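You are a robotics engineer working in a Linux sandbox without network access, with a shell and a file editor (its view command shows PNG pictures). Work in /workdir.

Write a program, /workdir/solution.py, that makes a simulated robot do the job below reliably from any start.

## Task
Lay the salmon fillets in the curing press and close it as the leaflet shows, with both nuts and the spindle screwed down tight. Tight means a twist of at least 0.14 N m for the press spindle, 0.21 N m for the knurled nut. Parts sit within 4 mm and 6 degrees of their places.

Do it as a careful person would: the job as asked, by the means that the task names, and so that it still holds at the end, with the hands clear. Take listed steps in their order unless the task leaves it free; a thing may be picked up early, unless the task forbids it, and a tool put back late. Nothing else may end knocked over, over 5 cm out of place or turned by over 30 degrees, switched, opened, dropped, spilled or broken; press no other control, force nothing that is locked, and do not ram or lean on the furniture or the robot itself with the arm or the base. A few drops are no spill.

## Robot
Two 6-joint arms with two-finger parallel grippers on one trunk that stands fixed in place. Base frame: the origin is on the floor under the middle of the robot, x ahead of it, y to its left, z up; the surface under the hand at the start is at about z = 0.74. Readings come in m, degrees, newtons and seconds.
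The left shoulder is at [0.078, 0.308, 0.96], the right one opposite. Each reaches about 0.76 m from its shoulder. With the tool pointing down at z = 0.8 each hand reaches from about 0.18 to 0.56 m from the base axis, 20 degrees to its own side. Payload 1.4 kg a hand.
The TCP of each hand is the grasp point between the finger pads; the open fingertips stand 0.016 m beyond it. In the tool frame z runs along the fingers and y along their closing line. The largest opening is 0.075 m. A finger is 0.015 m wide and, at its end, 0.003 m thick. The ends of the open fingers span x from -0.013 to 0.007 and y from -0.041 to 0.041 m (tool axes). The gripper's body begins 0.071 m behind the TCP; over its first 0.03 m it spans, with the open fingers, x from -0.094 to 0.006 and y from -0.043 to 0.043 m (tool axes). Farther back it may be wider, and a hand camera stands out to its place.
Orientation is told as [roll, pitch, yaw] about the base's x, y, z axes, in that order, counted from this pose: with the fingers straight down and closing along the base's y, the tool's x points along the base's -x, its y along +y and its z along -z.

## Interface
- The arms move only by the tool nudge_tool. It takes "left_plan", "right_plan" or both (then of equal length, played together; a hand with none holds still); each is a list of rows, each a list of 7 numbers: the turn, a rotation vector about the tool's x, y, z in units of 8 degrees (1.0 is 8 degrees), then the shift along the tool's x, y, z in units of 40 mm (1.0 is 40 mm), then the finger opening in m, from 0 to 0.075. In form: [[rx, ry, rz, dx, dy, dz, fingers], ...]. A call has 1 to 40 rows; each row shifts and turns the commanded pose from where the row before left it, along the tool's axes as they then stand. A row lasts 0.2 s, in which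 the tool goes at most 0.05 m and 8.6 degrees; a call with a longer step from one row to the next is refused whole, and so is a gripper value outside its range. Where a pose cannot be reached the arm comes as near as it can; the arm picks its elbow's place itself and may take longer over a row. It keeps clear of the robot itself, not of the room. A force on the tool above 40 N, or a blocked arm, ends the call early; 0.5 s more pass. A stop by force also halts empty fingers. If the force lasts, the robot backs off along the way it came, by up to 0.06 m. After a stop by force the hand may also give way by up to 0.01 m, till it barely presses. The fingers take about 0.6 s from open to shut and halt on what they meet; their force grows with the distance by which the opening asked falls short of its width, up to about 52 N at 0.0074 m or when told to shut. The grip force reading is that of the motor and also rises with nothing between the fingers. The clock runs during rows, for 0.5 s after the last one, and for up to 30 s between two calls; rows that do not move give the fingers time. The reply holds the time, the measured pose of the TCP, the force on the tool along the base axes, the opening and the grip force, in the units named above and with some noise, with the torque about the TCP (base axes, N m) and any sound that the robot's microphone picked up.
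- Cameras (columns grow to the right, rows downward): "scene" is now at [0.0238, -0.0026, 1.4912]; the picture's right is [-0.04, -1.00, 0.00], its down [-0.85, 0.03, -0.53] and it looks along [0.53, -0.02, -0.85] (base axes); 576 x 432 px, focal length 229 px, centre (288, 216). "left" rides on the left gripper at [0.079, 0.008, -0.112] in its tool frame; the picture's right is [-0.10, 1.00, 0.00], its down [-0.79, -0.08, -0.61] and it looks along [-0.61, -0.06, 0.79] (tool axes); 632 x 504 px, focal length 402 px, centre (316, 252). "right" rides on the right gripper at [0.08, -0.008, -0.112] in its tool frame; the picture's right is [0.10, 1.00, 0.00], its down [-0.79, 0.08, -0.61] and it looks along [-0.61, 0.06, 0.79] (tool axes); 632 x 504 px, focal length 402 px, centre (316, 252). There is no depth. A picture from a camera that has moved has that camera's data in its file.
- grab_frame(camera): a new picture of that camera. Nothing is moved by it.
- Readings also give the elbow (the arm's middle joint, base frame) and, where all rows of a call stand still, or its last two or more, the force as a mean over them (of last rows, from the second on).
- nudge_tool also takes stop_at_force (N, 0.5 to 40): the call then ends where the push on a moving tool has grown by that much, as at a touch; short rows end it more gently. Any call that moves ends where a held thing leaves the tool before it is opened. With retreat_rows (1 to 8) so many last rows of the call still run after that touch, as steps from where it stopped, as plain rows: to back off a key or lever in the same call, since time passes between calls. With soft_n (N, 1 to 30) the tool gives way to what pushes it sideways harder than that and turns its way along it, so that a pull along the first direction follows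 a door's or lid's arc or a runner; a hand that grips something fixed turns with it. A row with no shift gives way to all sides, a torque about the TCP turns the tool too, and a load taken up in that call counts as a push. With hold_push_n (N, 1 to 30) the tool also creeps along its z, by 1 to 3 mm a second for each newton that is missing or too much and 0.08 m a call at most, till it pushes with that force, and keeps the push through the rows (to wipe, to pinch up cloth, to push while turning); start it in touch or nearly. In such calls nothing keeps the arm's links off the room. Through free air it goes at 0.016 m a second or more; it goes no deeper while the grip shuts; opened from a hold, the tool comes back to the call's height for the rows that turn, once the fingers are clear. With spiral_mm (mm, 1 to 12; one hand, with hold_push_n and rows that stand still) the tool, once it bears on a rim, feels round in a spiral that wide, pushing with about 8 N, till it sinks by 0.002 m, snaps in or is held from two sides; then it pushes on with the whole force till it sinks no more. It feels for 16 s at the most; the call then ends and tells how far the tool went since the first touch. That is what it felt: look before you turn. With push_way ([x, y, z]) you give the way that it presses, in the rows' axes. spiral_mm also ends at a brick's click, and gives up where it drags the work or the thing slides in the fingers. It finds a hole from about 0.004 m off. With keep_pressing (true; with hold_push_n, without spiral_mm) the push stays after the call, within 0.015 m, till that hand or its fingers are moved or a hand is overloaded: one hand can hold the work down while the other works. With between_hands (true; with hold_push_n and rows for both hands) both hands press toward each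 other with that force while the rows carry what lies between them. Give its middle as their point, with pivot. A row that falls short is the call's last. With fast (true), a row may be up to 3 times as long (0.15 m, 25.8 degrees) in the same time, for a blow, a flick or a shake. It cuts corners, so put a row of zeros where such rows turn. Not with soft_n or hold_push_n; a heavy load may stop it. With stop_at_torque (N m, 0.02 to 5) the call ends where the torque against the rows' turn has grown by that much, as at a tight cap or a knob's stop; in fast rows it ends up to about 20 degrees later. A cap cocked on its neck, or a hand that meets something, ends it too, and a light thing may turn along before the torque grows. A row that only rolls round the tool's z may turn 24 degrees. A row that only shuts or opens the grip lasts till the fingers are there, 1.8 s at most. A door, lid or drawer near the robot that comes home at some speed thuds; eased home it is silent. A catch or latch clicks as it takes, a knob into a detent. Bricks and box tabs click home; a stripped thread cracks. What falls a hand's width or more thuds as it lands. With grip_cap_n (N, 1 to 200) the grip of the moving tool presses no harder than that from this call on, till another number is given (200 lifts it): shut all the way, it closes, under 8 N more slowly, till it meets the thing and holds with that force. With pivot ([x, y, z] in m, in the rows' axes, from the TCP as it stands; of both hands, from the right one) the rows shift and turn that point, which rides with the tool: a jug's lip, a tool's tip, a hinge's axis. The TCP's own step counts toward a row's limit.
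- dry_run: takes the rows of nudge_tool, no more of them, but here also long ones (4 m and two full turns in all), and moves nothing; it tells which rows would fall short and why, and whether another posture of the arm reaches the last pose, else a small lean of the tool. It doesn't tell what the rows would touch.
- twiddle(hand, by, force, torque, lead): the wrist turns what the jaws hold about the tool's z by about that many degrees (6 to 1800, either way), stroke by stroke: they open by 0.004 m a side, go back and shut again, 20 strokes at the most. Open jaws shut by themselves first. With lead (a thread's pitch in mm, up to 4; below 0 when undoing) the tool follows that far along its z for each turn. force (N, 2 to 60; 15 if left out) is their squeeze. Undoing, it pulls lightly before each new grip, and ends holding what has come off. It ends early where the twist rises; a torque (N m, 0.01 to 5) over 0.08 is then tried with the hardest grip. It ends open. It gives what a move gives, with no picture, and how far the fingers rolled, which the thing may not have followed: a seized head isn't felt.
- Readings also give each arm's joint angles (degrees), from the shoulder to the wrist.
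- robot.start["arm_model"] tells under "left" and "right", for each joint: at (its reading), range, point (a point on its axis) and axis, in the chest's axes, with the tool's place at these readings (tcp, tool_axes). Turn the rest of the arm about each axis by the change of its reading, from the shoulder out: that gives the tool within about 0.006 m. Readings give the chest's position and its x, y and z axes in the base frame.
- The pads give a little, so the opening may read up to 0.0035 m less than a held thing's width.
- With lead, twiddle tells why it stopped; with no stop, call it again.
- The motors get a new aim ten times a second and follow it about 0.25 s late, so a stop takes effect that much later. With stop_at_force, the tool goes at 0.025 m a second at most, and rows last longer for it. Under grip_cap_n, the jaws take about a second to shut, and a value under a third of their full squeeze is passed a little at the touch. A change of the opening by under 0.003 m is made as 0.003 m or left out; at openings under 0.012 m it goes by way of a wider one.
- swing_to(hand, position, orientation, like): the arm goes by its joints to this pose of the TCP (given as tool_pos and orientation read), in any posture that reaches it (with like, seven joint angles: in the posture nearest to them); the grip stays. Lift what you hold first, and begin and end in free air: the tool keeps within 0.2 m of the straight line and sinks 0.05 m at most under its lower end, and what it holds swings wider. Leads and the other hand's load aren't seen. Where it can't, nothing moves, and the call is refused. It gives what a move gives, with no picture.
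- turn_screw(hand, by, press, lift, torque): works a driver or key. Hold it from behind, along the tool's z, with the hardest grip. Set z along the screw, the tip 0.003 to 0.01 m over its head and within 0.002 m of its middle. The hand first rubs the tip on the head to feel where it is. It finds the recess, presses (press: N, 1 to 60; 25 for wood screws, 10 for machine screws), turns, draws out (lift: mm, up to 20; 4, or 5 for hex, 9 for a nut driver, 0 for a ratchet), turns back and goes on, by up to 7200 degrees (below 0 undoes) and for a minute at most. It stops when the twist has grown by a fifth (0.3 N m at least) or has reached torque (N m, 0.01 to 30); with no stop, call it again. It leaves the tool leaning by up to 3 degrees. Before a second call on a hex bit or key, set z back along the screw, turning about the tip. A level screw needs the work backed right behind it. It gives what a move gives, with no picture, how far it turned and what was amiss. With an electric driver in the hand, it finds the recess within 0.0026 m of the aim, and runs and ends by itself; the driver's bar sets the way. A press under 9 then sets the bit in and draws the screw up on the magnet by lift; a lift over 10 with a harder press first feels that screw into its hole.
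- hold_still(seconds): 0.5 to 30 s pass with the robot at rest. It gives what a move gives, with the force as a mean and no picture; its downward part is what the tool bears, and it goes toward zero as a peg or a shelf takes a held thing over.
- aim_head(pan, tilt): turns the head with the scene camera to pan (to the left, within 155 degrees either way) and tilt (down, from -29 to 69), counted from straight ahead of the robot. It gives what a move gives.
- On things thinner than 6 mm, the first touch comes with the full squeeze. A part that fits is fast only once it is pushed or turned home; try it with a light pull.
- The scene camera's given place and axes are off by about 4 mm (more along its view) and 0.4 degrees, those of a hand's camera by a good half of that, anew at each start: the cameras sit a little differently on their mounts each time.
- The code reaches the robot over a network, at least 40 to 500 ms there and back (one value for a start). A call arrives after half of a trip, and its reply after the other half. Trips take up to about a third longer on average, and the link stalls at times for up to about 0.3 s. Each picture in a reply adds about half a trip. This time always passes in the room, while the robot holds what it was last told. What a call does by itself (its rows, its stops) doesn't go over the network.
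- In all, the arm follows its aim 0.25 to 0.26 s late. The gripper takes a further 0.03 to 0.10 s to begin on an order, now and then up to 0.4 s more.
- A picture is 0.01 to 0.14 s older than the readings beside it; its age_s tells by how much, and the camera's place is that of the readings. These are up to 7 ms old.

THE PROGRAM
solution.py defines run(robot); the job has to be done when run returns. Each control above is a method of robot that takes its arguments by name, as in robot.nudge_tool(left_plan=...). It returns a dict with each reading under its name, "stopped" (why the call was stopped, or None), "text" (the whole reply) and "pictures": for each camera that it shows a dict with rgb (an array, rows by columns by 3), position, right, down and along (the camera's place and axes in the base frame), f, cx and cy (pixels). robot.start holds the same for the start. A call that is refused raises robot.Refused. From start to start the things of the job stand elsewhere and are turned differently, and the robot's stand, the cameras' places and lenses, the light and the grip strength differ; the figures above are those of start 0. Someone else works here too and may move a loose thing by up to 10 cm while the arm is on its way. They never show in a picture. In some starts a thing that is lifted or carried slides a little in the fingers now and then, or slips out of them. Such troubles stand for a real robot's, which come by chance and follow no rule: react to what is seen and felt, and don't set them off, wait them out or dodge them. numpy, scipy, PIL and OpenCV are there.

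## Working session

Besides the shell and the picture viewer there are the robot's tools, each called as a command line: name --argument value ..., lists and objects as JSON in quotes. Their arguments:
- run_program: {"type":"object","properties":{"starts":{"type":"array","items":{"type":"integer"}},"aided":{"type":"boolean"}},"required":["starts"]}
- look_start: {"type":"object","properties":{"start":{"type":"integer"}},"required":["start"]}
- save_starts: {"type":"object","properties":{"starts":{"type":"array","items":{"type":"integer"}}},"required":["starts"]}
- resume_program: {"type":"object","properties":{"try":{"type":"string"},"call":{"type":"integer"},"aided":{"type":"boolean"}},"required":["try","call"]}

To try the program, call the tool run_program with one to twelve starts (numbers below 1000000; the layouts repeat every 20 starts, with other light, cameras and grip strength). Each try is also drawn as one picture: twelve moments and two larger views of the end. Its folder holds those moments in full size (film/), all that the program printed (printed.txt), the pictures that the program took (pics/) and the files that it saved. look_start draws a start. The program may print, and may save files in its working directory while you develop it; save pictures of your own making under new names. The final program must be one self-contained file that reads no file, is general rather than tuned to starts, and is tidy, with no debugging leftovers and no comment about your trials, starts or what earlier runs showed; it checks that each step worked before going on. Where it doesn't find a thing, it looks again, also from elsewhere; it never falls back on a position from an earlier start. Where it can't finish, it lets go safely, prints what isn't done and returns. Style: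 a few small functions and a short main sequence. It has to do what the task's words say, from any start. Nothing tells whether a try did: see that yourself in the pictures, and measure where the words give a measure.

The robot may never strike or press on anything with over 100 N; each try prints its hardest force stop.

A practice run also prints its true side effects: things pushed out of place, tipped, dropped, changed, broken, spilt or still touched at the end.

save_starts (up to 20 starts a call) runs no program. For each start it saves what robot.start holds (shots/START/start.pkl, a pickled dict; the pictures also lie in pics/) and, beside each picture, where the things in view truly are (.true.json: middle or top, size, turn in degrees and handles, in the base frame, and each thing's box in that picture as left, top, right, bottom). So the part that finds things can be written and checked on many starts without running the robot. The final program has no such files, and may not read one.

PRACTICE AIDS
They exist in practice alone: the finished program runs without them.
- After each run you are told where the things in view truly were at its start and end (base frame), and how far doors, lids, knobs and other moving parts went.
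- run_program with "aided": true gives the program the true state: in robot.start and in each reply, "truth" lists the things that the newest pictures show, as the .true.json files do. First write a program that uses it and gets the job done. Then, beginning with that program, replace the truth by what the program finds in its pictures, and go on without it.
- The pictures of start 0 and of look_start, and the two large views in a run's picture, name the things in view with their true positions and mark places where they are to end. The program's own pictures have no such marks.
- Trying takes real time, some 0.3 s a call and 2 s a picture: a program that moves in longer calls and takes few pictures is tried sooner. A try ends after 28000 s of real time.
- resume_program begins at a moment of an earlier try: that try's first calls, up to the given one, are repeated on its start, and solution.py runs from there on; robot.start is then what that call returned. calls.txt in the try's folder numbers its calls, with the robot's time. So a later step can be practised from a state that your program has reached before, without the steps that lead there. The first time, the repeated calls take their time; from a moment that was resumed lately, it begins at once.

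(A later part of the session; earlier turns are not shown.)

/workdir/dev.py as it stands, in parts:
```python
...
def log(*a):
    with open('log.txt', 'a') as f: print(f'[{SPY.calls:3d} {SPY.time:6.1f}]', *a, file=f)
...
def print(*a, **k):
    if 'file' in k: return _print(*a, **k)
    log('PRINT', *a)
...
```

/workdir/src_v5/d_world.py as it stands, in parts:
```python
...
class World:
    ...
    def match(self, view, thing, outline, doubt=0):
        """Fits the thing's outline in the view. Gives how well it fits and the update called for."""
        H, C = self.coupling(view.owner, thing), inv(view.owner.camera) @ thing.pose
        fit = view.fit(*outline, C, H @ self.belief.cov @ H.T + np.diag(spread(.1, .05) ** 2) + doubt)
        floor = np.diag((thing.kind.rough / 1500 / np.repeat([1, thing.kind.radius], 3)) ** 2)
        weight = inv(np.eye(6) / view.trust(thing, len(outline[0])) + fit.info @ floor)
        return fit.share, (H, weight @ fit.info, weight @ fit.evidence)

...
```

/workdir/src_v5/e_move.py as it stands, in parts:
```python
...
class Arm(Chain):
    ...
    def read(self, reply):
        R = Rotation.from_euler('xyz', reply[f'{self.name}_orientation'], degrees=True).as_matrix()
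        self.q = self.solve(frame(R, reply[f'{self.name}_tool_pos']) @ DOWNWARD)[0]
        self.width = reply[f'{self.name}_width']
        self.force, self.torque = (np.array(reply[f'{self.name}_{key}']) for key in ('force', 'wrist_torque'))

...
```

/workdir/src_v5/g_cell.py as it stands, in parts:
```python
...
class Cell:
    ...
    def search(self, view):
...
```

```bash
cd /workdir && cat src/h_skill.py src/i_screw.py src/m_main.py dev.py x10.py x11.py rec.py
```

```text
# ---------------------------------------------------------------- taking and putting

SQUEEZE = {FILLET: 5, LEMON: 4, CUCUMBER: 4, SACHET: 5}
CROSS = np.array([[1, 0, 0], [-1, 0, 0], [0, 1, 0], [0, -1, 0]])
FINGERTIPS = [0, 0, .01] + .025 * CROSS
DITHER = [(0, 0), (0, 0), (.001, 0), (-.0005, .0009), (-.0005, -.0009), (-.0015, 0), (.0008, .0013), (.0008, -.0013)]


def confirm(cell, arm, thing):
    """Looks whether the thing still lies where it was."""
    before = thing.pose
    share = cell.look(arm, thing).get(thing)
    if share is not None and share < .45 and not thing.carrier:
        cell.world.forget(thing)
        raise Trouble(f'the {thing.kind.name} is not where it was')
    if thing.kind.distance(apply(inv(before) @ thing.pose, thing.kind.skin)).max() > .008:
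        raise Trouble(f'the {thing.kind.name} has moved')


def inspect(cell, thing):
    """Takes a close look at a thing, with the hand that is there already or else the one on its side."""
    arm = cell.out if norm(cell.out.tool[:3, 3] - thing.pose[:3, 3]) < .2 else cell.arms[int(thing.pose[1, 3] < cell.base.pose[1, 3])]
    cell.park(arm.other)
    cell.out = arm
    cell.watch(arm, thing)
    confirm(cell, arm, thing)


def approach(cell, arm, thing, tool, opening, height=0.):
    """Brings the tool from above to a height over a pose that counts from the thing."""
    cell.go(arm, above(arm, thing.pose @ tool, HOVER), opening)
    confirm(cell, arm, thing)
    arm.trim(above(arm, thing.pose @ tool, HOVER), FINGERTIPS, .0022)
    arm.glide(shift(z=height) @ thing.pose @ tool, .008)
    confirm(cell, arm, thing)
    arm.trim(shift(z=height) @ thing.pose @ tool, FINGERTIPS, .0015)


def rise(arm, height=HOVER):
    arm.follow(climb(arm, arm.tool, arm.tool[2, 3] + height) or [arm.q], .01)


def take(cell, thing, grip):
    arm = grip.arm
    approach(cell, arm, thing, grip.tool, grip.opening)
    arm.jaws(0, grip_cap_n=SQUEEZE.get(thing.kind, 200))
    cell.world.attach(thing, arm, grip.site)
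    arm.load, arm.grip = thing, grip
    rise(arm, HOVER + .015 * (thing.kind is SPINDLE))
    check_hold(cell, arm)


def check_hold(cell, arm, witness=False):
    """Measures how the load sits in the hand; the other hand may watch too."""
    thing = arm.load
    cell.world.unsettle(thing, .3, 1.5)
    shares = [cell.look(eye).get(thing) for eye in (arm, arm.other)[:1 + witness]]
    if not arm.holding or max([share for share in shares if share is not None], default=1) < .45:
        raise Trouble(f'the {thing.kind.name} is not in the hand as it should be')


def align(cell, arm, goal, within):
    """Brings the load to a pose, which is reckoned anew after each look."""
    thing = arm.load
    for _ in range(3):
        check_hold(cell, arm, True)
        tool, corners = goal() @ inv(thing.place), apply(thing.place, CROSS * np.maximum(thing.kind.box[1], .02))
        miss = norm(arm.miss(tool, corners), axis=1).max()
        arm.trim(tool, corners, within)
        if miss < within + .002:
            return


def release(cell, arm, z=None):
    """Opens as far as there is room and leaves the load to rest, at the height z if that is known."""
    thing, space = arm.load, Space(cell.world, arm)
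    pose, arm.load = thing.pose, None
    if z is None:
        cell.world.lay(thing, pose, 2, 3)
    else:
        cell.world.hand_over(thing, None, level(pose, z), spread((1.2, 1.2, .6), (.6, .6, 1.5)))
    arm.let_go(arm.grip.width + max(gap for gap in (.005, .009, .014)
                                    if gap < .006 or space.clearances(arm.q, arm.grip.width + gap).min() > .7))
    rise(arm)


def feel(cell, arm, goal, mouth, aside, depth):
    """Lines the load up over the goal and lets a point of it sink that much deeper, with a small wiggle."""
    thing = arm.load
    arm.glide(shift(z=.005) @ goal() @ inv(thing.place), .004)
    align(cell, arm, lambda: shift(*aside, .005) @ goal(), .0014)
    way = apply(goal(), mouth) - apply(thing.pose, mouth) + [*aside, 0]
    wiggle = [depth * np.array([.05 * i * np.cos(i), .05 * i * np.sin(i), -.3 - .07 * i]) for i in range(9)]
    arm.creep(apply(thing.place, mouth), way + [(0, 0, .002), (0, 0, 0), *wiggle, (0, 0, -depth)])
    cell.world.unsettle(cell.base, .7, .7)
    check_hold(cell, arm, True)


def peck(cell, arm, goal, mouth):
    """Lets a point of the load find into its fit, which it enters with the load at the goal.
    While it still rides high, the hand tries again a little aside."""
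    for aside in DITHER:
        feel(cell, arm, goal, mouth, aside, .006)
        if (apply(arm.load.pose, mouth) - apply(goal(), mouth))[2] < -.002:
            return
    raise Trouble(f'the {arm.load.kind.name} does not go on')


def sinks(cell, arm, seat):
    """Lowers the load to just over its seat. Gives whether all of it came down."""
    thing = arm.load
    arm.glide(seat(.0025) @ inv(thing.place), .005, True)
    check_hold(cell, arm, True)
    return (apply(inv(seat(0)) @ thing.pose, thing.kind.skin) - thing.kind.skin)[:, 2].max() < .009


def lower(cell, arm, seat, entry):
    """Lowers the load into a loose fit; where it rides on the rim, it is lifted and lined up anew."""
    thing = arm.load
    for _ in range(3):
        arm.glide(seat(entry + .006) @ inv(thing.place), .006)
        align(cell, arm, lambda: seat(entry + .006), .0013)
        if sinks(cell, arm, seat):
            corners = apply(thing.place, CROSS * np.maximum(thing.kind.box[1], .02))
            return arm.trim(seat(.002) @ inv(thing.place), corners, .0016)
    raise Trouble(f'the {thing.kind.name} does not go down')


def put(cell, arm, task):
    """Lowers the load to its seat while the other hand watches."""
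    thing, turn = arm.load, arm.grip.final @ inv(arm.grip.tool)

    def seat(z):
        return shift(z=z) @ task.goal() @ turn
    cell.go(arm, seat(task.hover) @ inv(thing.place))
    check_hold(cell, arm)
    ahead = [arm.joints(seat(0) @ spin('z', turn) @ inv(thing.place)) for turn in (0, -30, -60)[:3 if thing.kind is NUT else 1]]
    arm.ahead = [q for q in ahead if q is not None]
    cell.watch(arm.other, thing)
    arm.ahead = []
    align(cell, arm, lambda: seat(task.hover), .0025)
    q = arm.joints(seat(.002) @ inv(thing.place))
    if q is None or Space(cell.world, arm).clearances(q, arm.grip.width).min() < .3:
        raise Trouble(f'the {thing.kind.name} has shifted in the hand')
    if thing.kind is NUT:
        start_thread(cell, arm, seat)
        return release(cell, arm, thing.pose[2, 3])
    if thing.kind in (BEAM, COLLAR, CAP, SPINDLE):
        far = STUD_X / 1000 * (1 if arm.grip.tool[0, 3] < 0 else -1)
        for x in (far, -far) if thing.kind is BEAM else (0,):
            peck(cell, arm, lambda: seat(task.entry) @ shift(x) @ spin('y', 2.2 * np.sign(x)) @ shift(-x), [x, 0, 0])
        any(sinks(cell, arm, seat) for _ in range(3))
    else:
        lower(cell, arm, seat, task.entry)
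    release(cell, arm, seat(0)[2, 3])
    cell.look(arm.other)


def set_down(cell, arm, task):
    """Lays the load on a free part of the table."""
    spot = free_spot(cell.world, arm, task)
    cell.go(arm, above(arm, spot @ inv(arm.load.place), .02))
    check_hold(cell, arm)
    arm.glide(spot @ inv(arm.load.place), .006, True)
    release(cell, arm)


def draw(cell, thing):
    """Draws a thing that cannot be gripped closer with the closed fingertips."""
    arm, catch, legs, end = choose_pull(cell.world, cell.arms, thing)
    tool = inv(thing.pose) @ catch
    approach(cell, arm, thing, tool, 0, .004)
    down = shift(z=-.006 if thing.kind is BEAM else -.004) @ thing.pose @ tool
    arm.follow(arm.line(down, *(shift(*move) @ down for move in np.cumsum(legs, 0))), .007, True)
    rise(arm)
    cell.world.lay(thing, end, 10, 10)
    cell.world.forget(thing)
    cell.world.find(arm.view(), thing, end[:3, 3])


def empty_hands(cell, task):
    """Gets both hands empty after a trouble."""
    for arm in cell.arms:
        if arm.load and arm.holding:
            set_down(cell, arm, task)
        elif arm.load:
            thing, arm.load = arm.load, None
            cell.world.lay(thing, level(thing.pose, TABLE), 10, 10)
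            cell.world.forget(thing)


# ---------------------------------------------------------------- screwing

# A thread's travel and pitch, and the squeeze with which it is turned.
THREADS = {NUT: (.0068, .00125, 28), SPINDLE: (.0205, .004, 17)}
# The twist that the joints' friction may add to a reading.
FRICTION = .16


def swing(arm, axis, tool, start, end, touch):
    """Swings the hand about a vertical axis. Gives whether the pads have slipped on the way."""
    path = [arm.joints(axis @ spin('z', a) @ tool) for a in np.linspace(start, end, 2 + int(abs(end - start) / 4))]
    try:
        arm.follow([q for q in path if q is not None] or [arm.q], .03, touch, 2 if touch else 3, 6 if touch else 8)
    except Trouble as trouble:
        if arm.load or 'left the tool' not in str(trouble):
            raise
        return True


def start_thread(cell, arm, seat):
    """Sets a nut on its stud and turns it on, until it withstands a light pull."""
    thing = arm.load
    for aside in DITHER:
        feel(cell, arm, lambda: seat(0), [0, 0, 0], aside, .004)
        axis = level(thing.pose, thing.pose[2, 3])
        swing(arm, shift(z=-.002) @ axis, inv(axis) @ arm.tool, 0, -55, True)
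        arm.creep(thing.place[:3, 3], [(0, 0, .005)])
        cell.world.unsettle(cell.base, 1, 1)
        check_hold(cell, arm, True)
        if (thing.pose - seat(0))[2, 3] < .0015:
            return arm.creep(thing.place[:3, 3], [(0, 0, -.001)])
    raise Trouble(f'the {thing.kind.name} does not catch its thread')


def widest_sweep(world, arms, thing, axis, travel):
    """The grip that can swing farthest round a screw, now and once that has sunk: the grip and its two end angles."""
    _, site, width, depth = SITES[thing.kind][0]
    best = (0, None)
    for arm, tilt in itertools.product(arms, range(0, 61, 10)):
        space, tool = Space(world, arm, thing), site @ grip_at(depth, tilt, 0)

        def clear(T):
            q = arm.joints(T)
            return strain(q) < 1.5 and space.clearances(q, width + .014).min() > 1.2
        good = [all(clear(shift(.003, 0, z) @ axis @ spin('z', a) @ tool) for z in (.015, -travel)) for a in range(0, 360, 10)]
        runs = [list(run) for ok, run in itertools.groupby(range(-360, 360, 10), lambda a: good[a // 10]) if ok]
        for run in runs:
            if (worth := min(run[-1] - run[0], 200) - tilt / 3) > best[0]:
                best = worth, (Grip(0, arm, site, tool, width, None, width + .014), run[-1], run[0])
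    if best[1] is None:
        raise Trouble(f'the {thing.kind.name} cannot be turned')
    return best[1]


def stroke(arm, axis, grip, angles, squeeze, limit):
    """Grips a screw, swings on through the angles until the twist passes the limit or the pads slip,
    lets go and swings back. Gives the twist that was felt last and the angle turned."""
    arm.jaws(0, grip_cap_n=squeeze)
    try:
        if arm.width < .8 * grip.width:
            raise Trouble('the fingers have missed the screw')
        for a, b in zip(angles, angles[1:]):
            slipped = swing(arm, axis, grip.tool, a, b, True)
            felt = (arm.torque + np.cross((arm.tool - axis)[:3, 3], arm.force))[2]
            if slipped or felt > limit:
                break
    finally:
        arm.let_go(grip.opening)
    b += wrap(heading((inv(axis) @ arm.tool @ inv(grip.tool))[:3, 0]) - b)
    swing(arm, axis, grip.tool, b, angles[0], False)
    return felt, angles[0] - b


def tighten(cell, task):
    """Turns a screw down. The squeeze sets the twist at which the pads slip on it,
    so it is tight when it has stopped sinking and that twist is felt."""
    thing, world = task.thing, cell.world
    travel, pitch, squeeze = THREADS[thing.kind]

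    def axis():
        return shift(z=(thing.pose - task.goal())[2, 3]) @ task.goal()

    def height():
        world.belief.widen(thing, spread((0, 0, 1), (0, 0, 10)))
        world.unsettle(cell.base, .5, .5)
        cell.look(arm)
        return (thing.pose - task.goal())[2, 3]
    grip, start, end = widest_sweep(world, cell.arms, thing, axis(), max(0, travel + (axis() - task.goal())[2, 3]))
    arm, limit, firm = grip.arm, task.torque + FRICTION, 0
    approach(cell, arm, thing, inv(thing.pose) @ axis() @ spin('z', start) @ grip.tool, grip.opening)
    z = height()
    for _ in range(8 + round(2 * travel / pitch * 360 / (start - end))):
        arm.trim(axis() @ spin('z', start) @ grip.tool, FINGERTIPS, .0018)
        near = z + travel < pitch * (start - end) / 360 + .001
        felt, turned = stroke(arm, axis(), grip, np.linspace(start, end, 2 + near * (start - end) // 40), squeeze, limit)
        thing.place = thing.place @ spin('z', -turned * (felt < limit))
        before, z = z, height()
        still = z < -travel / 2 and before - z < .0003 + .3 * pitch * turned / 360
        firm = firm + (felt > limit) if still else 0
        if firm == 2:
            return rise(arm)
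        squeeze *= 1.1 if still and felt < limit else 1
    raise Trouble(f'the {thing.kind.name} does not get tight')


# ---------------------------------------------------------------- the job

class Task:
    """A part's seat on its support (mm), the height over it at which the part enters, and the twist that it needs.
    A screw's seat is where its thread begins."""

    def __init__(self, kind, support, x, y, z, turn=0, entry=0, torque=0):
        self.kind, self.support, self.seat = kind, support, shift(x / 1000, y / 1000, z / 1000) @ spin('z', turn)
        self.entry, self.hover, self.torque = entry / 1000, max(entry + 15, 30) / 1000, torque
        self.thing, self.tried = None, []

    def goal(self):
        return self.support.pose @ self.seat

    def met_by(self, thing, slack=0.):
        off = inv(self.goal()) @ thing.pose
        height = max(off[2, 3], 0) if self.torque else abs(off[2, 3])
        turn = wrap(heading(off[:3, 0]), 180) * (self.kind.period == 180)
        return norm(off[:2, 3]) < .0025 + slack and height < .0025 + slack and abs(turn) < 4 and lean(off) < 4.5


def leaflet(cell):
    """The leaflet's steps, each with its parts."""
    base, plate = cell.base, cell.stock[STOCK.index(PLATE)]
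    return [[Task(DISH, base, 0, 0, 24, entry=6)], [Task(RACK, base, 0, 0, 28, entry=32)],
            [*(Task(FILLET, base, end * 46.5, 0, 36, 90) for end in ENDS), Task(SACHET, base, 0, 0, 36, 90, 22)],
            [Task(kind, base, x, y, 62) for kind, x, y in
             ((CUCUMBER, 46, -23), (LEMON, -46, -23), (LEMON, 46, 23), (CUCUMBER, -46, 23))],
            [Task(PLATE, base, 0, 0, 72, entry=14)], [Task(CAP, plate, 0, 0, 16, entry=10)],
            [Task(BEAM, base, 0, 0, 128.2, entry=36)],
            [Task(COLLAR, base, end * STUD_X, 0, 148.2, entry=16) for end in ENDS],
            [Task(NUT, base, end * STUD_X, 0, 164, torque=.21) for end in ENDS],
            [Task(SPINDLE, base, 0, 0, 128.2, entry=20, torque=.14)]]


def advance(cell, thing, task):
    """Puts the thing in its place, or if no grip allows that, somewhere handier."""
    world, pose = cell.world, thing.pose
    if grip := choose(world, thing, pose, placings(world, cell.arms, thing, pose, task)):
        take(cell, thing, grip)
        task.tried.append((grip.arm, grip.final))
        put(cell, grip.arm, task)
    elif grip := choose(world, thing, pose, grips(cell.arms, thing.kind, pose, True)):
        take(cell, thing, grip)
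        set_down(cell, grip.arm, task)
    else:
        draw(cell, thing)


def install(cell, task):
    """Works at a part until a look shows it in its place."""
    if task.thing and task.met_by(task.thing, .0012):
        return
    if task.thing:
        cell.world.hand_over(task.thing, None, task.thing.pose, spread(1, 1))
        task.thing = None
    for attempt in range(14):
        try:
            empty_hands(cell, task)
            thing = cell.locate(task.kind, task.goal()[:3, 3])
            inspect(cell, thing)
            if task.met_by(thing, min(.0002 * attempt, .001)):
                task.thing = thing
                return cell.world.hand_over(thing, cell.base, thing.pose, spread(.5, .5))
            advance(cell, thing, task)
        except Trouble as trouble:
            print(f'{task.kind.name}: {trouble}')
    raise Trouble(f'the {task.kind.name} is not in its place')


# ======================= DEV HARNESS (not part of the final program)
import copyreg, pickle, os, time, traceback, glob, sys, types
np.set_printoptions(precision=1, suppress=True, linewidth=200)
KINDS = {k.name: k for k in list(globals().values()) if isinstance(k, Kind)}
class _Save(pickle.Pickler):
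    def persistent_id(s, o):
        if isinstance(o, Kind): return ('kind', o.name)
        if isinstance(o, Spy): return ('robot', 0)
        if isinstance(o, Sight): return ('none', 0)
        if isinstance(o, type) and globals().get(o.__name__) is o and o.__module__ == Kind.__module__: return ('class', o.__name__)
class _Load(pickle.Unpickler):
    def persistent_load(s, p): return {'kind': lambda n: KINDS[n], 'robot': lambda n: SPY, 'none': lambda n: None, 'class': lambda n: globals()[n]}[p[0]](p[1])
SPY = None
def log(*a):
    with open('log.txt', 'a') as f: print(f'[{SPY.calls:3d} {SPY.time:6.1f}]', *a, file=f)
class Spy:
    def __init__(s, r): s.r, s.calls, s.time, s.start, s.Refused, s.truth, s.reply, s.n = r, 0, r.start.get('time', 0), r.start, r.Refused, None, r.start, 0
    def __getattr__(s, name):
        def call(**kw):
            s.calls += 1
            r = getattr(s.r, name)(**kw); s.time = r.get('time', s.time); s.truth = r.get('truth') if name == 'grab_frame' else s.truth
            if name != 'grab_frame': s.reply = r
            for x in r.get('truth') or []:
                if x['name'] == 'press base':
                    now = (*x['centre'], x['yaw'])
                    if s.__dict__.get('was', now) != now: log('   BASE MOVED', name, now)
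                    s.was = now
            with open('calls_full.txt', 'a') as f: print(s.calls, name, {k: (len(v) if k.endswith('plan') else v) for k, v in kw.items()}, '\n   ', r['text'].replace('\n', ' | ')[:1500], file=f)
            extra = [l for l in r['text'].split('\n') if not l.startswith(('time', 'left_', 'right_', 'chest', 'head', 'left joints', 'right joints', 'stops so far'))] if name != 'grab_frame' else []
            if extra: log('   !', name, ' | '.join(extra)[:300])
            return r
        return call
def short(t): return t.kind.name.replace('press ', '').replace(' slice', '').split()[-1][:6]
def verr(cell, t):
    """error against the truth, relative to the base, mm"""
    T = SPY.truth or []; out = ''
    for x in T:
        if x['name'] == 'press base': cell.tbase = x
    if not hasattr(cell, 'tbase'): return ''
    b = cell.tbase; B = shift(b['centre'][0], b['centre'][1], TABLE) @ spin('z', b['yaw']); E = cell.base.pose
    if (B[:3, 0] @ E[:3, 0]) < 0: B = B @ spin('z', 180)
    c = apply(B @ inv(E) @ t.pose, [0, 0, t.kind.solids[:, 6].max() / 2]); d = [(c - x['centre'], x) for x in T if x['name'] == t.kind.name]
    if not d: return ''
    e, x = min(d, key=lambda a: norm(a[0]))
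    return f"err{(e * 1000).round(0)} tilt {lean(t.pose):.0f}/{x['tilt']}"
FOCUS = [None]
_look = Cell.look
def look(cell, arm, sought=None):
    t0 = time.process_time(); r = _look(cell, arm, sought); v = cell.last; SPY.n += 1
    im = cv2.resize(v.rgb[..., ::-1], None, fx=2, fy=2, interpolation=cv2.INTER_CUBIC)
    for t in cell.world.things:
        for u in v.project(apply(t.pose, v.outline(t, cell.world.things)[0])):
            cv2.circle(im, tuple(int(a) for a in np.round(u * 2 + .5)), 1, (0, 255, 0) if r.get(t, 0) > .55 else (0, 0, 255), -1)
    cv2.imwrite(f'd{SPY.calls:04d}.jpg', im)
    f = arm.load or arm.other.load or sought or FOCUS[0]
    log('look', arm.name[0], f'{time.process_time() - t0:.1f}s', f'w{arm.width * 1000:.1f}', *([short(f), f'{r.get(f, -1):.2f}', verr(cell, f)] if f else []),
        *(['inhand', f.place[:3, 3] * 1000] if f and f.held else []), *(['off', offset(TASK[0], f)] if f and TASK[0] and TASK[0].kind is f.kind and offset(TASK[0], f) else []), '| low:', *[f'{short(t)}{s:.1f}' for t, s in r.items() if s < .55])
    return r
Cell.look = look
_trim = Arm.trim
def trim(arm, goal, points, within):
    m = lambda: f"{arm.miss(goal, points).mean(0) * 1000 * [1, 1, 2]}{norm(arm.miss(goal, points), axis=1).max() * 1000:.1f}"
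    c = SPY.calls; a = m(); _trim(arm, goal, points, within)
    if SPY.calls > c: log('trim', a, '->', m(), SPY.calls - c, 'calls')
Arm.trim = trim
_take = take
def take(cell, thing, grip):
    FOCUS[0] = thing; G = inv(grip.site) @ grip.tool
    log('TAKE', short(thing), thing.pose[:3, 3] * 1000, grip.arm.name, 'ROUGH' * (grip.final is None), f'cost {grip.cost:.1f} tilt {np.degrees(np.arctan2(-G[2, 0], -G[2, 2])):.0f} swing {np.degrees(np.arcsin(G[0, 1])):.0f} open {grip.opening * 1000:.0f} at', grip.site[:3, 3] * 1000)
    return _take(cell, thing, grip)
_creep = Arm.creep
def creep(arm, point, moves):
    a = apply(arm.tool, point); f = arm.force; _creep(arm, point, moves)
    log('creep', np.array(moves[-1]) * 1000, 'went', (apply(arm.tool, point) - a) * 1000, 'F', f, '->', arm.force)
Arm.creep = creep
_follow = Arm.follow
def follow(arm, path, step, touch=False, rest=3, degrees=7, **options):
    g = arm.gain; _follow(arm, path, step, touch, rest, degrees, **options)
    with open('lag.txt', 'a') as f: _print(SPY.calls, arm.name[0], int(touch), rest, f'{g:.2f}', *(path[-1] - arm.q).round(2), *((arm.links(path[-1])[6] - arm.links(arm.q)[6])[:3, 3] * 1000).round(2), *arm.q.round(0), *arm.force, file=f)
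Arm.follow = follow
_print = print
def print(*a, **k):
    if 'file' in k: return _print(*a, **k)
    log('PRINT', *a)
_pull = choose_pull
def choose_pull(world, arms, thing):
    FOCUS[0] = thing; t0 = time.process_time(); r = _pull(world, arms, thing)
    log('PULL', short(thing), thing.pose[:3, 3] * 1000, r[0].name, 'catch', r[1][:3, 3] * 1000, 'q', r[0].joints(r[1]), 'legs', *[l[:2] * 1000 for l in r[2]], f'{time.process_time() - t0:.0f}s'); return r
_spot = free_spot
def free_spot(world, arm, task):
    t0 = time.process_time(); T = _spot(world, arm, task); log('SPOT', T[:3, 3] * 1000, round(heading(T[:3, 2 if lean(T) > 45 else 0])), f'{time.process_time() - t0:.0f}s'); return T
TASK = [None]
def offset(task, thing):
    off = inv(task.goal()) @ thing.pose
    return f'{off[:3, 3] * 1000} turn {wrap(heading(off[:3, 0]), thing.kind.period or 1):.1f} lean {lean(off):.1f}' if norm(off[:3, 3]) < .07 else ''
_met = Task.met_by
def met_by(task, thing, slack=0.):
    r = _met(task, thing, slack); TASK[0] = task
    if offset(task, thing): log('SEATED' if r else 'NOT SEATED', short(thing), offset(task, thing))
    return r
Task.met_by = met_by
def steps(cell, which):
    for i in which:
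        if i in cell.done: continue
        layer = cell.layers[i]
        for task in layer * 2:
            was = task.thing
            try: install(cell, task)
            except Trouble as t: log('FAILED', t); raise
            if was is None: snap(cell, f'{i} {task.kind.name}')
        cell.done.add(i)
def begin(robot):
    if SPY.time > 5: return restore()
    cell = Cell(robot); cell.survey(); cell.done = set(); cell.layers = leaflet(cell); snap(cell, 'survey'); return cell
_bv = way_to_view
def way_to_view(world, arm, thing):
    t0 = time.process_time(); r = _bv(world, arm, thing)
    if not thing.held: FOCUS[0] = thing
    if r is None: log('NO VIEW'); return r
    d = (arm.true_pose(r[-1][0][-1]) @ arm.mount)[:3, 3] - thing.pose[:3, 3]; log('view', arm.name[0], short(thing), f'dist {norm(d):.2f} az {heading(d):.0f} el {np.degrees(np.arcsin(d[2] / norm(d))):.0f} {time.process_time() - t0:.0f}s'); return r
def start_no(): return int(os.getcwd().split('_start')[-1])
def torque(arm): return np.array(SPY.reply[arm.name + '_wrist_torque'])
def jt(arm):
    L = arm.links(arm.q); f = force(arm); return arm.axes(L).T @ np.r_[f, torque(arm) + np.cross(L[6][:3, 3], f)]
def force(arm): return np.array(SPY.reply[arm.name + '_force'])
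def snap(cell, tag):
    SPY.hold_still(seconds=.5)
    with open(f'snap_{SPY.time:.1f}.pkl', 'wb') as f: _Save(f).dump((cell, SPY.calls))
    log('SNAP', tag)
def restore():
    """the cell of the snapshot taken at the time at which this try begins"""
    s = os.getcwd().split('_start')[-1]
    files = sorted(glob.glob(f'/workdir/runs/*_start{s}/snap_*.pkl'), key=lambda f: (abs(float(f.split('snap_')[1][:-4]) - SPY.time) // .3, -os.path.getmtime(f)))
    with open(files[0], 'rb') as f: cell, SPY.calls = _Load(f).load()
    log('RESTORED', files[0]); return cell
def run(robot):
    global SPY
    SPY = Spy(robot)
    try: experiment(SPY)
    except Exception: log(traceback.format_exc()); _print(traceback.format_exc()[-150:])
    log('END cpu', round(time.process_time()))
def record(cell):
    S = cell.stock; car = lambda t: None if t.carrier is None else t.carrier.name if t.held else 'base'
    return dict(cov=cell.world.belief.cov.astype(np.float32), head=(cell.head.error.copy(), cell.head.told, cell.head.white),
                arms=[dict(error=a.error.copy(), mount=a.mount, q=a.q.copy(), width=a.width, white=a.white, opening=a.opening, load=S.index(a.load) if a.load else None) for a in cell.arms],
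                things=[(t.place.copy(), car(t), t in cell.world.things) for t in S], rim=cell.world.rim)
_look0 = Cell.look
def look(cell, arm, sought=None):
    pre = record(cell); r = _look0(cell, arm, sought); post = record(cell); del post['cov']
    os.makedirs('rec', exist_ok=True)
    with open(f'rec/{SPY.calls:04d}.pkl', 'wb') as f:
        pickle.dump(dict(pre=pre, post=post, arm=arm.name, sought=cell.stock.index(sought) if sought else None, shares={cell.stock.index(t): s for t, s in r.items()}, truth=SPY.truth), f)
    return r
Cell.look = look
def tru(name, p):
    T = [x for x in SPY.reply.get('truth') or [] if x['name'] == name]
    if not T: return ''
    x = min(T, key=lambda x: norm(np.array(x['centre']) - p)); return f"TRUE {x['centre']} yaw {x['yaw']} tilt {x['tilt']}"
_swing = swing
def swing(arm, axis, tool, start, end, touch):
    _swing(arm, axis, tool, start, end, touch)
    if touch:
        T = inv(axis @ spin('z', end)) @ arm.tool @ inv(tool); m = arm.torque + np.cross(arm.tool[:3, 3] - axis[:3, 3], arm.force)
        log('swing', round(start), round(end), 'at', T[:3, 3] * 1000, 'az', round(heading(T[:3, 0]), 1), 'F', arm.force, f'Mz {m[2]:.3f} ({arm.torque[2]:.2f})', f'w{arm.width * 1000:.1f}', tru('press spindle', axis[:3, 3]) if FOCUS[0].kind is SPINDLE else '')
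_ws = widest_sweep
def widest_sweep(*a):
    g, s, e = r = _ws(*a); log('SWEEP', g.arm.name, s, e, 'tilt', round(180 - lean(g.tool))); return r
_tighten = tighten
def tighten(cell, task):
    TASK[0] = task; FOCUS[0] = task.thing; _tighten(cell, task); snap(cell, 'tight')
def experiment(robot):
    cell = begin(robot)
    steps(cell, range(9))
    for task in cell.layers[8]: tighten(cell, task)
    steps(cell, [9])
    tighten(cell, cell.layers[9][0])
def tru(name, p):
    T = [x for x in SPY.reply.get('truth') or SPY.truth or [] if x['name'] == name]
    if not T: return ''
    x = min(T, key=lambda x: norm(np.array(x['centre']) - p)); return f"TRUE {x['centre']} yaw {x['yaw']} tilt {x['tilt']}"
_swing = swing
def swing(arm, axis, tool, start, end, touch):
    r = _swing(arm, axis, tool, start, end, touch)
    if touch:
        T = inv(axis @ spin('z', end)) @ arm.tool @ inv(tool); m = arm.torque + np.cross(arm.tool[:3, 3] - axis[:3, 3], arm.force)
        log('swing', round(start), round(end), 'at', T[:3, 3] * 1000, 'az', round(heading(T[:3, 0]), 1), 'F', arm.force, f'Mz {m[2]:.3f} ({arm.torque[2]:.2f})', f'w{arm.width * 1000:.1f}', tru('press spindle', axis[:3, 3]) if FOCUS[0].kind is SPINDLE else '')
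    return r
_ws = widest_sweep
def widest_sweep(*a):
    g, s, e = r = _ws(*a); log('SWEEP', g.arm.name, s, e, 'tilt', round(180 - lean(g.tool))); return r
_tighten = tighten
def tighten(cell, task):
    TASK[0] = task; FOCUS[0] = task.thing; _tighten(cell, task); task.tight = True; snap(cell, 'tight')
def experiment(robot):
    cell = begin(robot)
    new = leaflet(cell)
    for a, b in zip(sum(new, []), sum(cell.layers, [])): a.thing = b.thing
    cell.layers = new
    steps(cell, [9])
    tighten(cell, cell.layers[9][0])
def record(cell):
    S = cell.stock; car = lambda t: None if t.carrier is None else t.carrier.name if t.held else 'base'
    return dict(cov=cell.world.belief.cov.astype(np.float32), head=(cell.head.error.copy(), cell.head.told, cell.head.white),
                arms=[dict(error=a.error.copy(), mount=a.mount, q=a.q.copy(), width=a.width, white=a.white, opening=a.opening, load=S.index(a.load) if a.load else None) for a in cell.arms],
                things=[(t.place.copy(), car(t), t in cell.world.things) for t in S], rim=cell.world.rim)
_look0 = Cell.look
def look(cell, arm, sought=None):
    pre = record(cell); r = _look0(cell, arm, sought); post = record(cell); del post['cov']
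    os.makedirs('rec', exist_ok=True)
    with open(f'rec/{SPY.calls:04d}.pkl', 'wb') as f:
        pickle.dump(dict(pre=pre, post=post, arm=arm.name, sought=cell.stock.index(sought) if sought else None, shares={cell.stock.index(t): s for t, s in r.items()}, truth=SPY.truth), f)
    return r
Cell.look = look
```

```bash
cd /workdir && cat lg.sh && for d in runs/024_start*; do echo "== $d"; grep -a -E "SNAP|FAILED|END" $d/log.txt | tail -2 | cut -c1-120; grep -a PRINT $d/log.txt | sed 's/.*PRINT//' | sort | uniq -c | sort -rn | head -5 | cut -c1-150; done; cat ed.py; cat mock.py | head -80
```

```text
#!/bin/bash
# lg.sh run start from to
awk -v a=$3 -v b=$4 '{n=$0; sub(/^\[ */,"",n); split(n,x," "); if (x[1]+0>=a && x[1]+0<=b) print}' /workdir/runs/$(printf %03d $1)_start$2/log.txt | sed -E -e 's/^\[ *([0-9]+) +[0-9.]+\]/\1/' -e 's/look (.) [0-9.]+s/\1/' -e 's/ \| low:$//' -e 's/\[ +/[/g' -e 's/ +/ /g' -e 's/\.( |\])/\1/g' | cut -c1-170
== runs/024_start0
[806 1464.8] SNAP tight
[881 1667.7] END cpu 227
== runs/024_start1
[1249 2537.1] SNAP tight
[1316 2733.1] END cpu 978
      4  juniper sachet: the juniper sachet is out of reach
      1  thrust cap: the thrust cap has moved
      1  salmon fillet: the salmon fillet is not in the hand as it should be
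      1  salmon fillet: the left arm was stopped: stopped in row 4 (left hand): the held thing left the tool; the commanded pose is now the measured o
      1  press beam: the press beam has moved
== runs/024_start2
[714 1416.8] FAILED the collar is not in its place
[714 1416.8] END cpu 240
     11  collar: there is no place to set the collar down
      2  collar: the collar has moved
      1  press beam: the press beam has moved
      1  lemon slice: the right arm cannot reach that far
      1  lemon slice: the lemon slice has shifted in the hand
== runs/024_start3
[1199 2282.2] SNAP 9 press spindle
[1474 2874.3] END cpu 297
      1  press spindle: the right arm cannot reach that far
      1  press spindle: the press spindle is not where it was
      1  press beam: the press beam has moved
== runs/024_start5
[898 1583.7] SNAP tight
[960 1757.8] END cpu 235
      1  curing dish: the curing dish has moved
== runs/024_start9
[193  353.8] FAILED the drain rack is not in its place
[193  353.8] END cpu 81
     12  drain rack: the left arm has no clear way
      1  drain rack: the left arm was stopped: stopped in row 8 (left hand): the force on the tool passed its limit at 49 N (the readings are from aft
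      1  drain rack: the drain rack does not go down
      1  curing dish: the curing dish has moved
def sub(f,a,b,n=1):
    f=f if '/' in f or f.endswith('.py') else [p for p in __import__('glob').glob('/workdir/src/*.py') if p.split('/')[-1].startswith(f)][0]
    s=open(f).read(); assert a in s,(f,a); open(f,'w').write(s.replace(a,b) if n==0 else s.replace(a,b,n))
def span(f,a,b,new):
    f=f if '/' in f or f.endswith('.py') else [p for p in __import__('glob').glob('/workdir/src/*.py') if p.split('/')[-1].startswith(f)][0]
    s=open(f).read(); i=s.index(a); j=s.index(b,i) if b else len(s); open(f,'w').write(s[:i]+new+s[j:])
"""smoke test: solution.py (dev build) on an ideal robot with blind looks"""
import sys, os, pickle, copyreg, numpy as np
os.makedirs('/tmp/mock_start%s' % sys.argv[1], exist_ok=True)
src = open('/workdir/solution.py').read(); exec(compile(src, 'solution.py', 'exec'))
def kind_named(n): return KINDS[n]
R = pickle.load(open('/workdir/surv.pkl', 'rb')); w, V, C, T = R[int(sys.argv[2]) if len(sys.argv) > 2 else 2]
os.chdir('/tmp/mock_start%s' % sys.argv[1]); open('log.txt', 'w')
class Fake:
    Refused = KeyError
    def __init__(s):
        s.T = {n: hand_pose((.22, .48 * k, 1.03), 48 * k, 10) for n, k in (('left', 1), ('right', -1))}; s.w = dict(left=OPEN, right=OPEN); s.t = 0; s.start = s.reply()
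    def reply(s):
        r = dict(time=s.t, stopped=None, text='', pictures={n: dict(C[n].sample, position=(s.T[n] @ MOUNTS[n])[:3, 3], right=(s.T[n] @ MOUNTS[n])[:3, 0], down=(s.T[n] @ MOUNTS[n])[:3, 1], along=(s.T[n] @ MOUNTS[n])[:3, 2]) for n in s.T})
        for n, T in s.T.items():
            r.update({n + '_tool_pos': T[:3, 3], n + '_orientation': Rotation.from_matrix((T @ DOWNWARD)[:3, :3]).as_euler('xyz', degrees=True), n + '_width': s.w[n], n + '_force': [0, 0, 0], n + '_wrist_torque': [0, 0, .3 * (s.t % 100 < 20)]})
        return r
    def nudge_tool(s, **k):
        for n in s.T:
            for row in k.get(n + '_plan', []):
                assert norm(row[:3]) * 8 < 8.6 and norm(row[3:6]) * .04 < .05 and 0 <= row[6] <= .075, row
                s.T[n] = s.T[n] @ twist(np.r_[np.array(row[3:6]) * .04, np.radians(np.array(row[:3]) * 8)]); s.t += .2
                s.w[n] = row[6] or .03
        s.t += .6; return s.reply()
    def grab_frame(s, camera): return s.reply()
    def hold_still(s, seconds): return s.reply()
def survey(cell):
    pool = list(w.things)
    for t in cell.stock:
        o = next((o for o in pool if o.kind.name == t.kind.name), None)
        if o: pool.remove(o); cell.world.lay(t, o.place, 1, 1); cell.world.things.append(t)
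    cell.world.grid = w.grid; cell.world.rim = cv2.convexHull(np.float32(w.grid[:, :2]))
Cell.survey = survey; Arm.PLAY = Arm.PLAY * 0
World.review = lambda s, view: {t: .9 for t in s.things}
def find(s, view, thing, near=None): s.things += [thing] * (thing not in s.things); return True
World.find = find
cv2.imwrite = lambda *a: 0
run(Fake())
```

```bash
cd /workdir && cat lk.py errs.py rp.py t34.py | cut -c1-220; nproc; free -g
```

```text
"""loads a recorded look into a cell of the current source"""
from lib import *
class _R:
    def __init__(s): s.start = pickle.load(open('/workdir/shots/0/start.pkl', 'rb'))
_CELL = Cell(_R()); _C = {}
def picfile(run, call):
    if run not in _C:
        calls = [int(l.split()[0]) for l in open(run + '/calls_full.txt') if l[0].isdigit() and l.split()[1] == 'grab_frame']
        fs = sorted(glob.glob(run + '/pics/*.png'), key=lambda f: int(os.path.basename(f).split('_')[0]))
        _C[run] = dict(zip(calls[::-1], fs[::-1]))
    return _C[run][call]
def rundir(r, s): return f'/workdir/runs/{r:03d}_start{s}'
def looks(r, s): return sorted(int(os.path.basename(f)[:4]) for f in glob.glob(rundir(r, s) + '/rec/*.pkl'))
def recd(r, s, call): return pickle.load(open(f'{rundir(r, s)}/rec/{call:04d}.pkl', 'rb'))
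def load(r, s, call, when='pre', view=True):
    R = recd(r, s, call); st = R[when]; cell = _CELL; w = cell.world
    w.belief.cov = R['pre']['cov'].astype(float); cell.head.error, cell.head.told, cell.head.white = st['head']; w.rim = st['rim']
    for a, d in zip(cell.arms, st['arms']):
        a.__dict__.update(d); a.error = a.error.copy(); a.load = None if d['load'] is None else cell.stock[d['load']]
    car = {None: None, 'left': cell.arms[0], 'right': cell.arms[1], 'base': cell.base}
    for t, (p, c, _) in zip(cell.stock, st['things']): t.place, t.carrier = p.copy(), car[c]
    w.things = [t for t, x in zip(cell.stock, st['things']) if x[2]]
    arm = car[R['arm']]
    if not view: return cell, arm, None, R
    f = picfile(rundir(r, s), call)
    v = View(dict({k: np.array(v) if isinstance(v, list) else v for k, v in json.load(open(f[:-3] + 'json')).items()}, rgb=cv2.imread(f)[..., ::-1].copy()), arm)
    arm.mask_hand(v); arm.other.mask_hand(v)
    return cell, arm, v, R
def crop(v, things, t, S=4, pad=25, dots=True):
    im = overlay(v, things, S, only=[t]) if dots else cv2.resize(v.rgb[..., ::-1], None, fx=S, fy=S, interpolation=cv2.INTER_CUBIC)
    u = v.project(apply(t.pose, t.kind.skin)); a = np.clip(u.min(0) - pad, 0, [632, 504]).astype(int) * S; b = np.clip(u.max(0) + pad, 0, [632, 504]).astype(int) * S
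    return im[a[1]:b[1], a[0]:b[0]]
import sys,re,glob,numpy as np,collections
D=collections.defaultdict(list)
for f in sorted(glob.glob(f'/workdir/runs/{int(sys.argv[1]):03d}_start*/log.txt')):
    s=f.split('start')[1].split('/')[0]
    for l in open(f):
        m=re.match(r'\[\s*(\d+) .*look (.) \S+ \S+ (\w+) (\S+) err\[(.*?)\] tilt (\d+)/(\d+)(.*)',l)
        if m: D[m[3],'hand' if 'inhand' in m[8] else 'seat' if 'off' in m[8] else 'table'].append((np.linalg.norm(np.array(m[5].split(),float)),float(m[4]),f'{s}:{m[1]}'))
for k,v in sorted(D.items()):
    e=np.array([x[:2] for x in v]); print(*k,len(v),'err',np.percentile(e[:,0],[50,80,95]).round(1),'share',np.percentile(e[:,1],[10,50]).round(2),*[f'{x[2]}={x[0]:.0f}' for x in sorted(v)[::-1][:7] if x[0]>4])
"""replays a recorded try through its own solution.py, writing rec/*.pkl"""
import sys, os, re, json, glob, numpy as np, cv2 as _cv
RUN = os.path.abspath(sys.argv[1]); OUT = '/tmp/rp/' + os.path.basename(RUN); os.makedirs(OUT, exist_ok=True); os.makedirs(RUN + '/rec', exist_ok=True)
if not os.path.exists(OUT + '/rec'): os.symlink(RUN + '/rec', OUT + '/rec')
exec(compile(open(RUN + '/solution.py').read() + '\n' + open('/workdir/rec.py').read(), 'solution.py', 'exec'))
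os.chdir(OUT); open('log.txt', 'w')
L = open(RUN + '/calls_full.txt').read().split('\n'); CALLS = [(a.split()[1], b.strip()) for a, b in zip(L[::2], L[1::2])]
PICS = sorted(glob.glob(RUN + '/pics/*.png'), key=lambda f: int(os.path.basename(f).split('_')[0]))
def pic(f): return dict({k: np.array(v) if isinstance(v, list) else v for k, v in json.load(open(f[:-3] + 'json')).items()}, rgb=_cv.imread(f)[..., ::-1].copy())
class Fake:
    Refused = KeyError
    def __init__(s):
        s.i, s.p = 0, 3; s.start = pickle.load(open(f"/workdir/shots/{RUN.split('_start')[1]}/start.pkl", 'rb'))
    def __getattr__(s, name):
        def call(**k):
            n, text = CALLS[s.i]; s.i += 1
            if n != name: raise SystemExit(f'diverged at {s.i}: {name} for {n}')
            if name == 'grab_frame':
                f = PICS[s.p]; s.p += 1; assert k['camera'] in f; return dict(pictures={k['camera']: pic(f)}, text='')
            r = dict(text=text, stopped=None)
            for part in text.split(' | '):
                if part.startswith('stopped in'): r['stopped'] = part
                try: r[part.split(': ')[0]] = json.loads(part.split(': ')[1])
                except Exception: pass
            return r
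        return call
cv2.imwrite = lambda *a: 0
run(Fake())
from cal import *
import re
def logged(r,s,name):
    for l in open(rundir(r,s)+'/log.txt'):
        m=re.match(r'\[\s*(\d+) .*look (.) .*? '+name+r' (\S+) err\[(.*?)\] tilt (\d+)/(\d+)',l)
        if m: yield int(m[1]),m[2],np.array(m[4].split(),float)/1000,int(m[5]),int(m[6])
cases=[]
for r,s in RUNS:
    have=set(looks(r,s))
    for call,a,err,te,tt in logged(r,s,'dish'):
        if call in have and tt<=1 and te<=1:
            cell,arm,v,R=load(r,s,call,'post'); t=cell.stock[2]
            if t.carrier is arm: continue
            cases.append((r,s,call,v,R,shift(*-err)@t.pose))
print(len(cases))
walls=[slab(176,110,0,4,'s',9),*(slab(166,2.4,4,35.5,'s',y=s*57.4) for s in ENDS),*(slab(2.4,100,4,35.5,'s',x=s*90.4) for s in ENDS)]
V={'old':([slab(183.8, 117.4, .3, 35.8, 'tbv', 10.5), slab(179, 112.6, 0, 35.8, 'h', 9), slab(184, 118, 0, 4, 's', 11),*(slab(174, 2.4, 0, 35.7, 's', y=s * 57.5) for s in ENDS),*(slab(2.4, 108, 0, 35.7, 's', x=s * 90.7) 
'nobottom':([slab(184,118,5,35.5,'tv',10),slab(180,113.2,0,35.6,'h',8.3),*walls],.4),
'round4':([slab(184,118,5,35.5,'tv',10),slab(180,113.2,0,35.6,'h',8.3),slab(184,118,0,30,'bo',10,rounding=4),*walls],.4),
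'round6':([slab(184,118,5,35.5,'tv',10),slab(180,113.2,0,35.6,'h',8.3),slab(184,118,0,30,'bo',10,rounding=6),*walls],.4),
'round4 nohole':([slab(184,118,5,35.5,'tv',10),slab(184,118,0,30,'bo',10,rounding=4),*walls],.4),
'nobottom r.8':([slab(184,118,5,35.5,'tv',10),slab(180,113.2,0,35.6,'h',8.3),*walls],.8),
'round4 r.8':([slab(184,118,5,35.5,'tv',10),slab(180,113.2,0,35.6,'h',8.3),slab(184,118,0,30,'bo',10,rounding=4),*walls],.8)}
for name,(pieces,rough) in V.items():
    DISH.__init__('curing dish','blue',pieces,rough=rough); E=[]; S=[]; F=[]
    for r,s,call,v,R,T in cases:
        cell,arm,_,_=load(r,s,call,'post',False); t=cell.stock[2]; w=cell.world; v.owner=arm
        t.place=inv(t.carrier.pose)@T if t.carrier else T
        o=v.outline(t,w.things)
        if len(o[0])<40: continue
        fit=v.fit(*o,inv(arm.camera)@t.pose,np.diag(spread(4,1.5)**2)); F.append(norm(fit.error[:3])*1000)
        before=inv(cell.base.pose)@t.pose
        S.append(w.measure(v,t)); E.append(norm((inv(cell.base.pose)@t.pose-before)[:3,3])*1000)
    print(f'{name:15s} share {np.mean(S):.2f} low {np.percentile(S,10):.2f} drift',np.percentile(E,[50,75,90,100]).round(1),'free',np.percentile(F,[50,75,90,100]).round(1))
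2
               total        used        free      shared  buff/cache   available
Mem:               3           0           3           0           0           3
Swap:              0           0           0
```

```bash
cd /workdir && cat > t37.py <<'E'
import re,glob,collections
for d in sorted(glob.glob('runs/02[2-5]_start*')):
    L=open(d+'/calls_full.txt').read().split('\n'); calls={int(a.split()[0]):(a,b) for a,b in zip(L[::2],L[1::2])}
    out=[]
    for l in open(d+'/log.txt'):
        m=re.match(r'\[\s*(\d+) .*TAKE (\w+) .*?(left|right) (ROUGH)?.*swing (\S+)',l)
        if m and m[2] in('fillet','lemon','cucumb','sachet'):
            c=int(m[1])
            for k in range(c+1,c+30):
                if k in calls and 'grip_cap' in calls[k][0]:
                    g=lambda k,key:float(re.search(m[3]+'_'+key+r': ([-\d.]+)',calls[k][1])[1])
                    out.append(f"{m[2][:3]}{'R' if m[4] else ''} {g(k,'width')*1000:.1f}/{g(k,'grasp_force'):.1f}>{g(k+1,'width')*1000:.1f}/{g(k+1,'grasp_force'):.1f}"); break
    print(d[5:],' | '.join(out))
E
python3 t37.py; grep -a -i -E "side eff|broke|dent|spoil" -r runs/024_start*/*.txt | grep -v calls_full | head
```

```text
022_start10 
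022_start3 fil 45.9/5.7>45.9/5.7 | fil 46.6/4.6>46.2/4.3 | fil 45.9/4.5>45.9/4.8 | fil 45.9/6.1>45.9/5.5 | sacR 21.8/5.4>21.8/5.7 | sacR 21.8/8.2>21.8/8.1 | sacR 21.8/5.7>21.8/4.5 | sacR 21.8/5.9>21.8/5.4 | sacR 21.8/5.2>21.8/5.9 | sacR 21.8/4.8>21.8/5.8 | sacR 21.5/8.0>21.5/8.3 | sacR 21.8/5.4>21.8/5.4 | sacR 21.8/5.3>21.8/5.4 | sacR 21.8/5.5>21.8/5.8 | sacR 21.8/5.5>21.8/5.3 | sacR 36.3/3.6>13.3/0.0 | sacR 28.5/3.3>21.8/6.2
022_start4 fil 46.4/4.1>46.4/4.2 | fil 46.7/4.5>46.7/4.3 | sacR 21.7/6.7>21.7/7.2 | sacR 21.7/7.2>21.7/7.2 | sacR 21.7/6.0>21.7/6.2 | sacR 21.7/6.1>21.7/6.7 | sacR 21.7/6.1>21.7/6.5 | sacR 21.7/9.5>21.7/8.8 | sacR 21.7/6.8>21.7/6.2 | sacR 21.7/6.0>21.7/5.7 | sacR 22.0/4.5>22.0/4.9 | sacR 21.7/7.3>21.7/6.7 | sacR 21.7/6.6>21.7/7.6 | sacR 21.7/7.7>21.7/7.6 | sacR 21.7/6.4>21.7/6.7 | sacR 21.7/6.7>21.7/6.7
022_start8 
023_start0 
023_start27 
024_start0 fil 46.8/3.2>45.9/7.1 | fil 46.1/6.6>46.1/6.7 | fil 46.5/6.7>46.5/6.7 | sac 21.8/7.0>21.8/6.1 | cuc 40.0/6.5>40.0/6.0 | lem 39.8/4.6>39.6/2.9 | lem 38.7/9.1>38.5/5.6 | cuc 40.3/5.8>40.3/6.5
024_start1 fil 46.0/5.4>46.0/5.7 | fil 45.7/7.4>45.7/8.5 | fil 46.5/6.8>46.5/6.9 | sac 21.7/6.8>21.7/7.0 | sac 17.7/6.2>17.7/6.1 | sac 18.0/3.1>18.0/3.5 | fil 45.7/7.9>45.7/8.1 | filR 50.3/5.3>21.7/0.0 | fil 46.7/3.3>46.5/4.1 | fil 46.0/6.9>46.0/6.9 | sac 18.0/5.1>18.0/6.0 | sac 18.0/5.1>18.0/6.0 | cuc 40.0/5.8>40.0/5.6 | cuc 40.0/4.4>40.0/4.4 | lem 39.8/4.3>39.8/4.3 | lem 40.0/4.7>40.0/5.1 | cuc 40.3/5.3>40.3/5.7
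024_start2 fil 46.2/6.1>45.9/6.0 | fil 46.2/5.7>46.2/5.8 | sac 21.9/4.1>21.9/4.2 | cuc 40.2/4.5>40.2/5.5 | lem 36.2/15.6>36.2/6.7 | lem 39.7/4.0>39.7/3.2 | lem 39.2/5.7>39.2/6.4 | cuc 40.2/4.4>40.2/4.1
024_start3 fil 46.2/5.9>46.2/5.9 | fil 45.9/3.2>45.9/3.4 | sac 21.8/8.7>21.8/8.2 | cuc 40.3/5.0>40.3/5.1 | lem 39.6/6.2>39.6/5.4 | lem 39.6/3.7>39.6/4.5 | cuc 38.9/3.7>39.2/6.7
024_start5 fil 46.7/4.6>46.7/4.0 | filR 46.5/5.0>46.4/4.1 | fil 45.8/8.3>45.8/8.4 | sac 21.7/8.8>21.7/8.7 | cuc 40.1/4.4>40.1/4.3 | lem 40.3/3.4>40.3/3.0 | lem 39.3/5.7>39.3/6.2 | cuc 40.1/6.2>40.1/5.9
024_start9 
025_start3 
```

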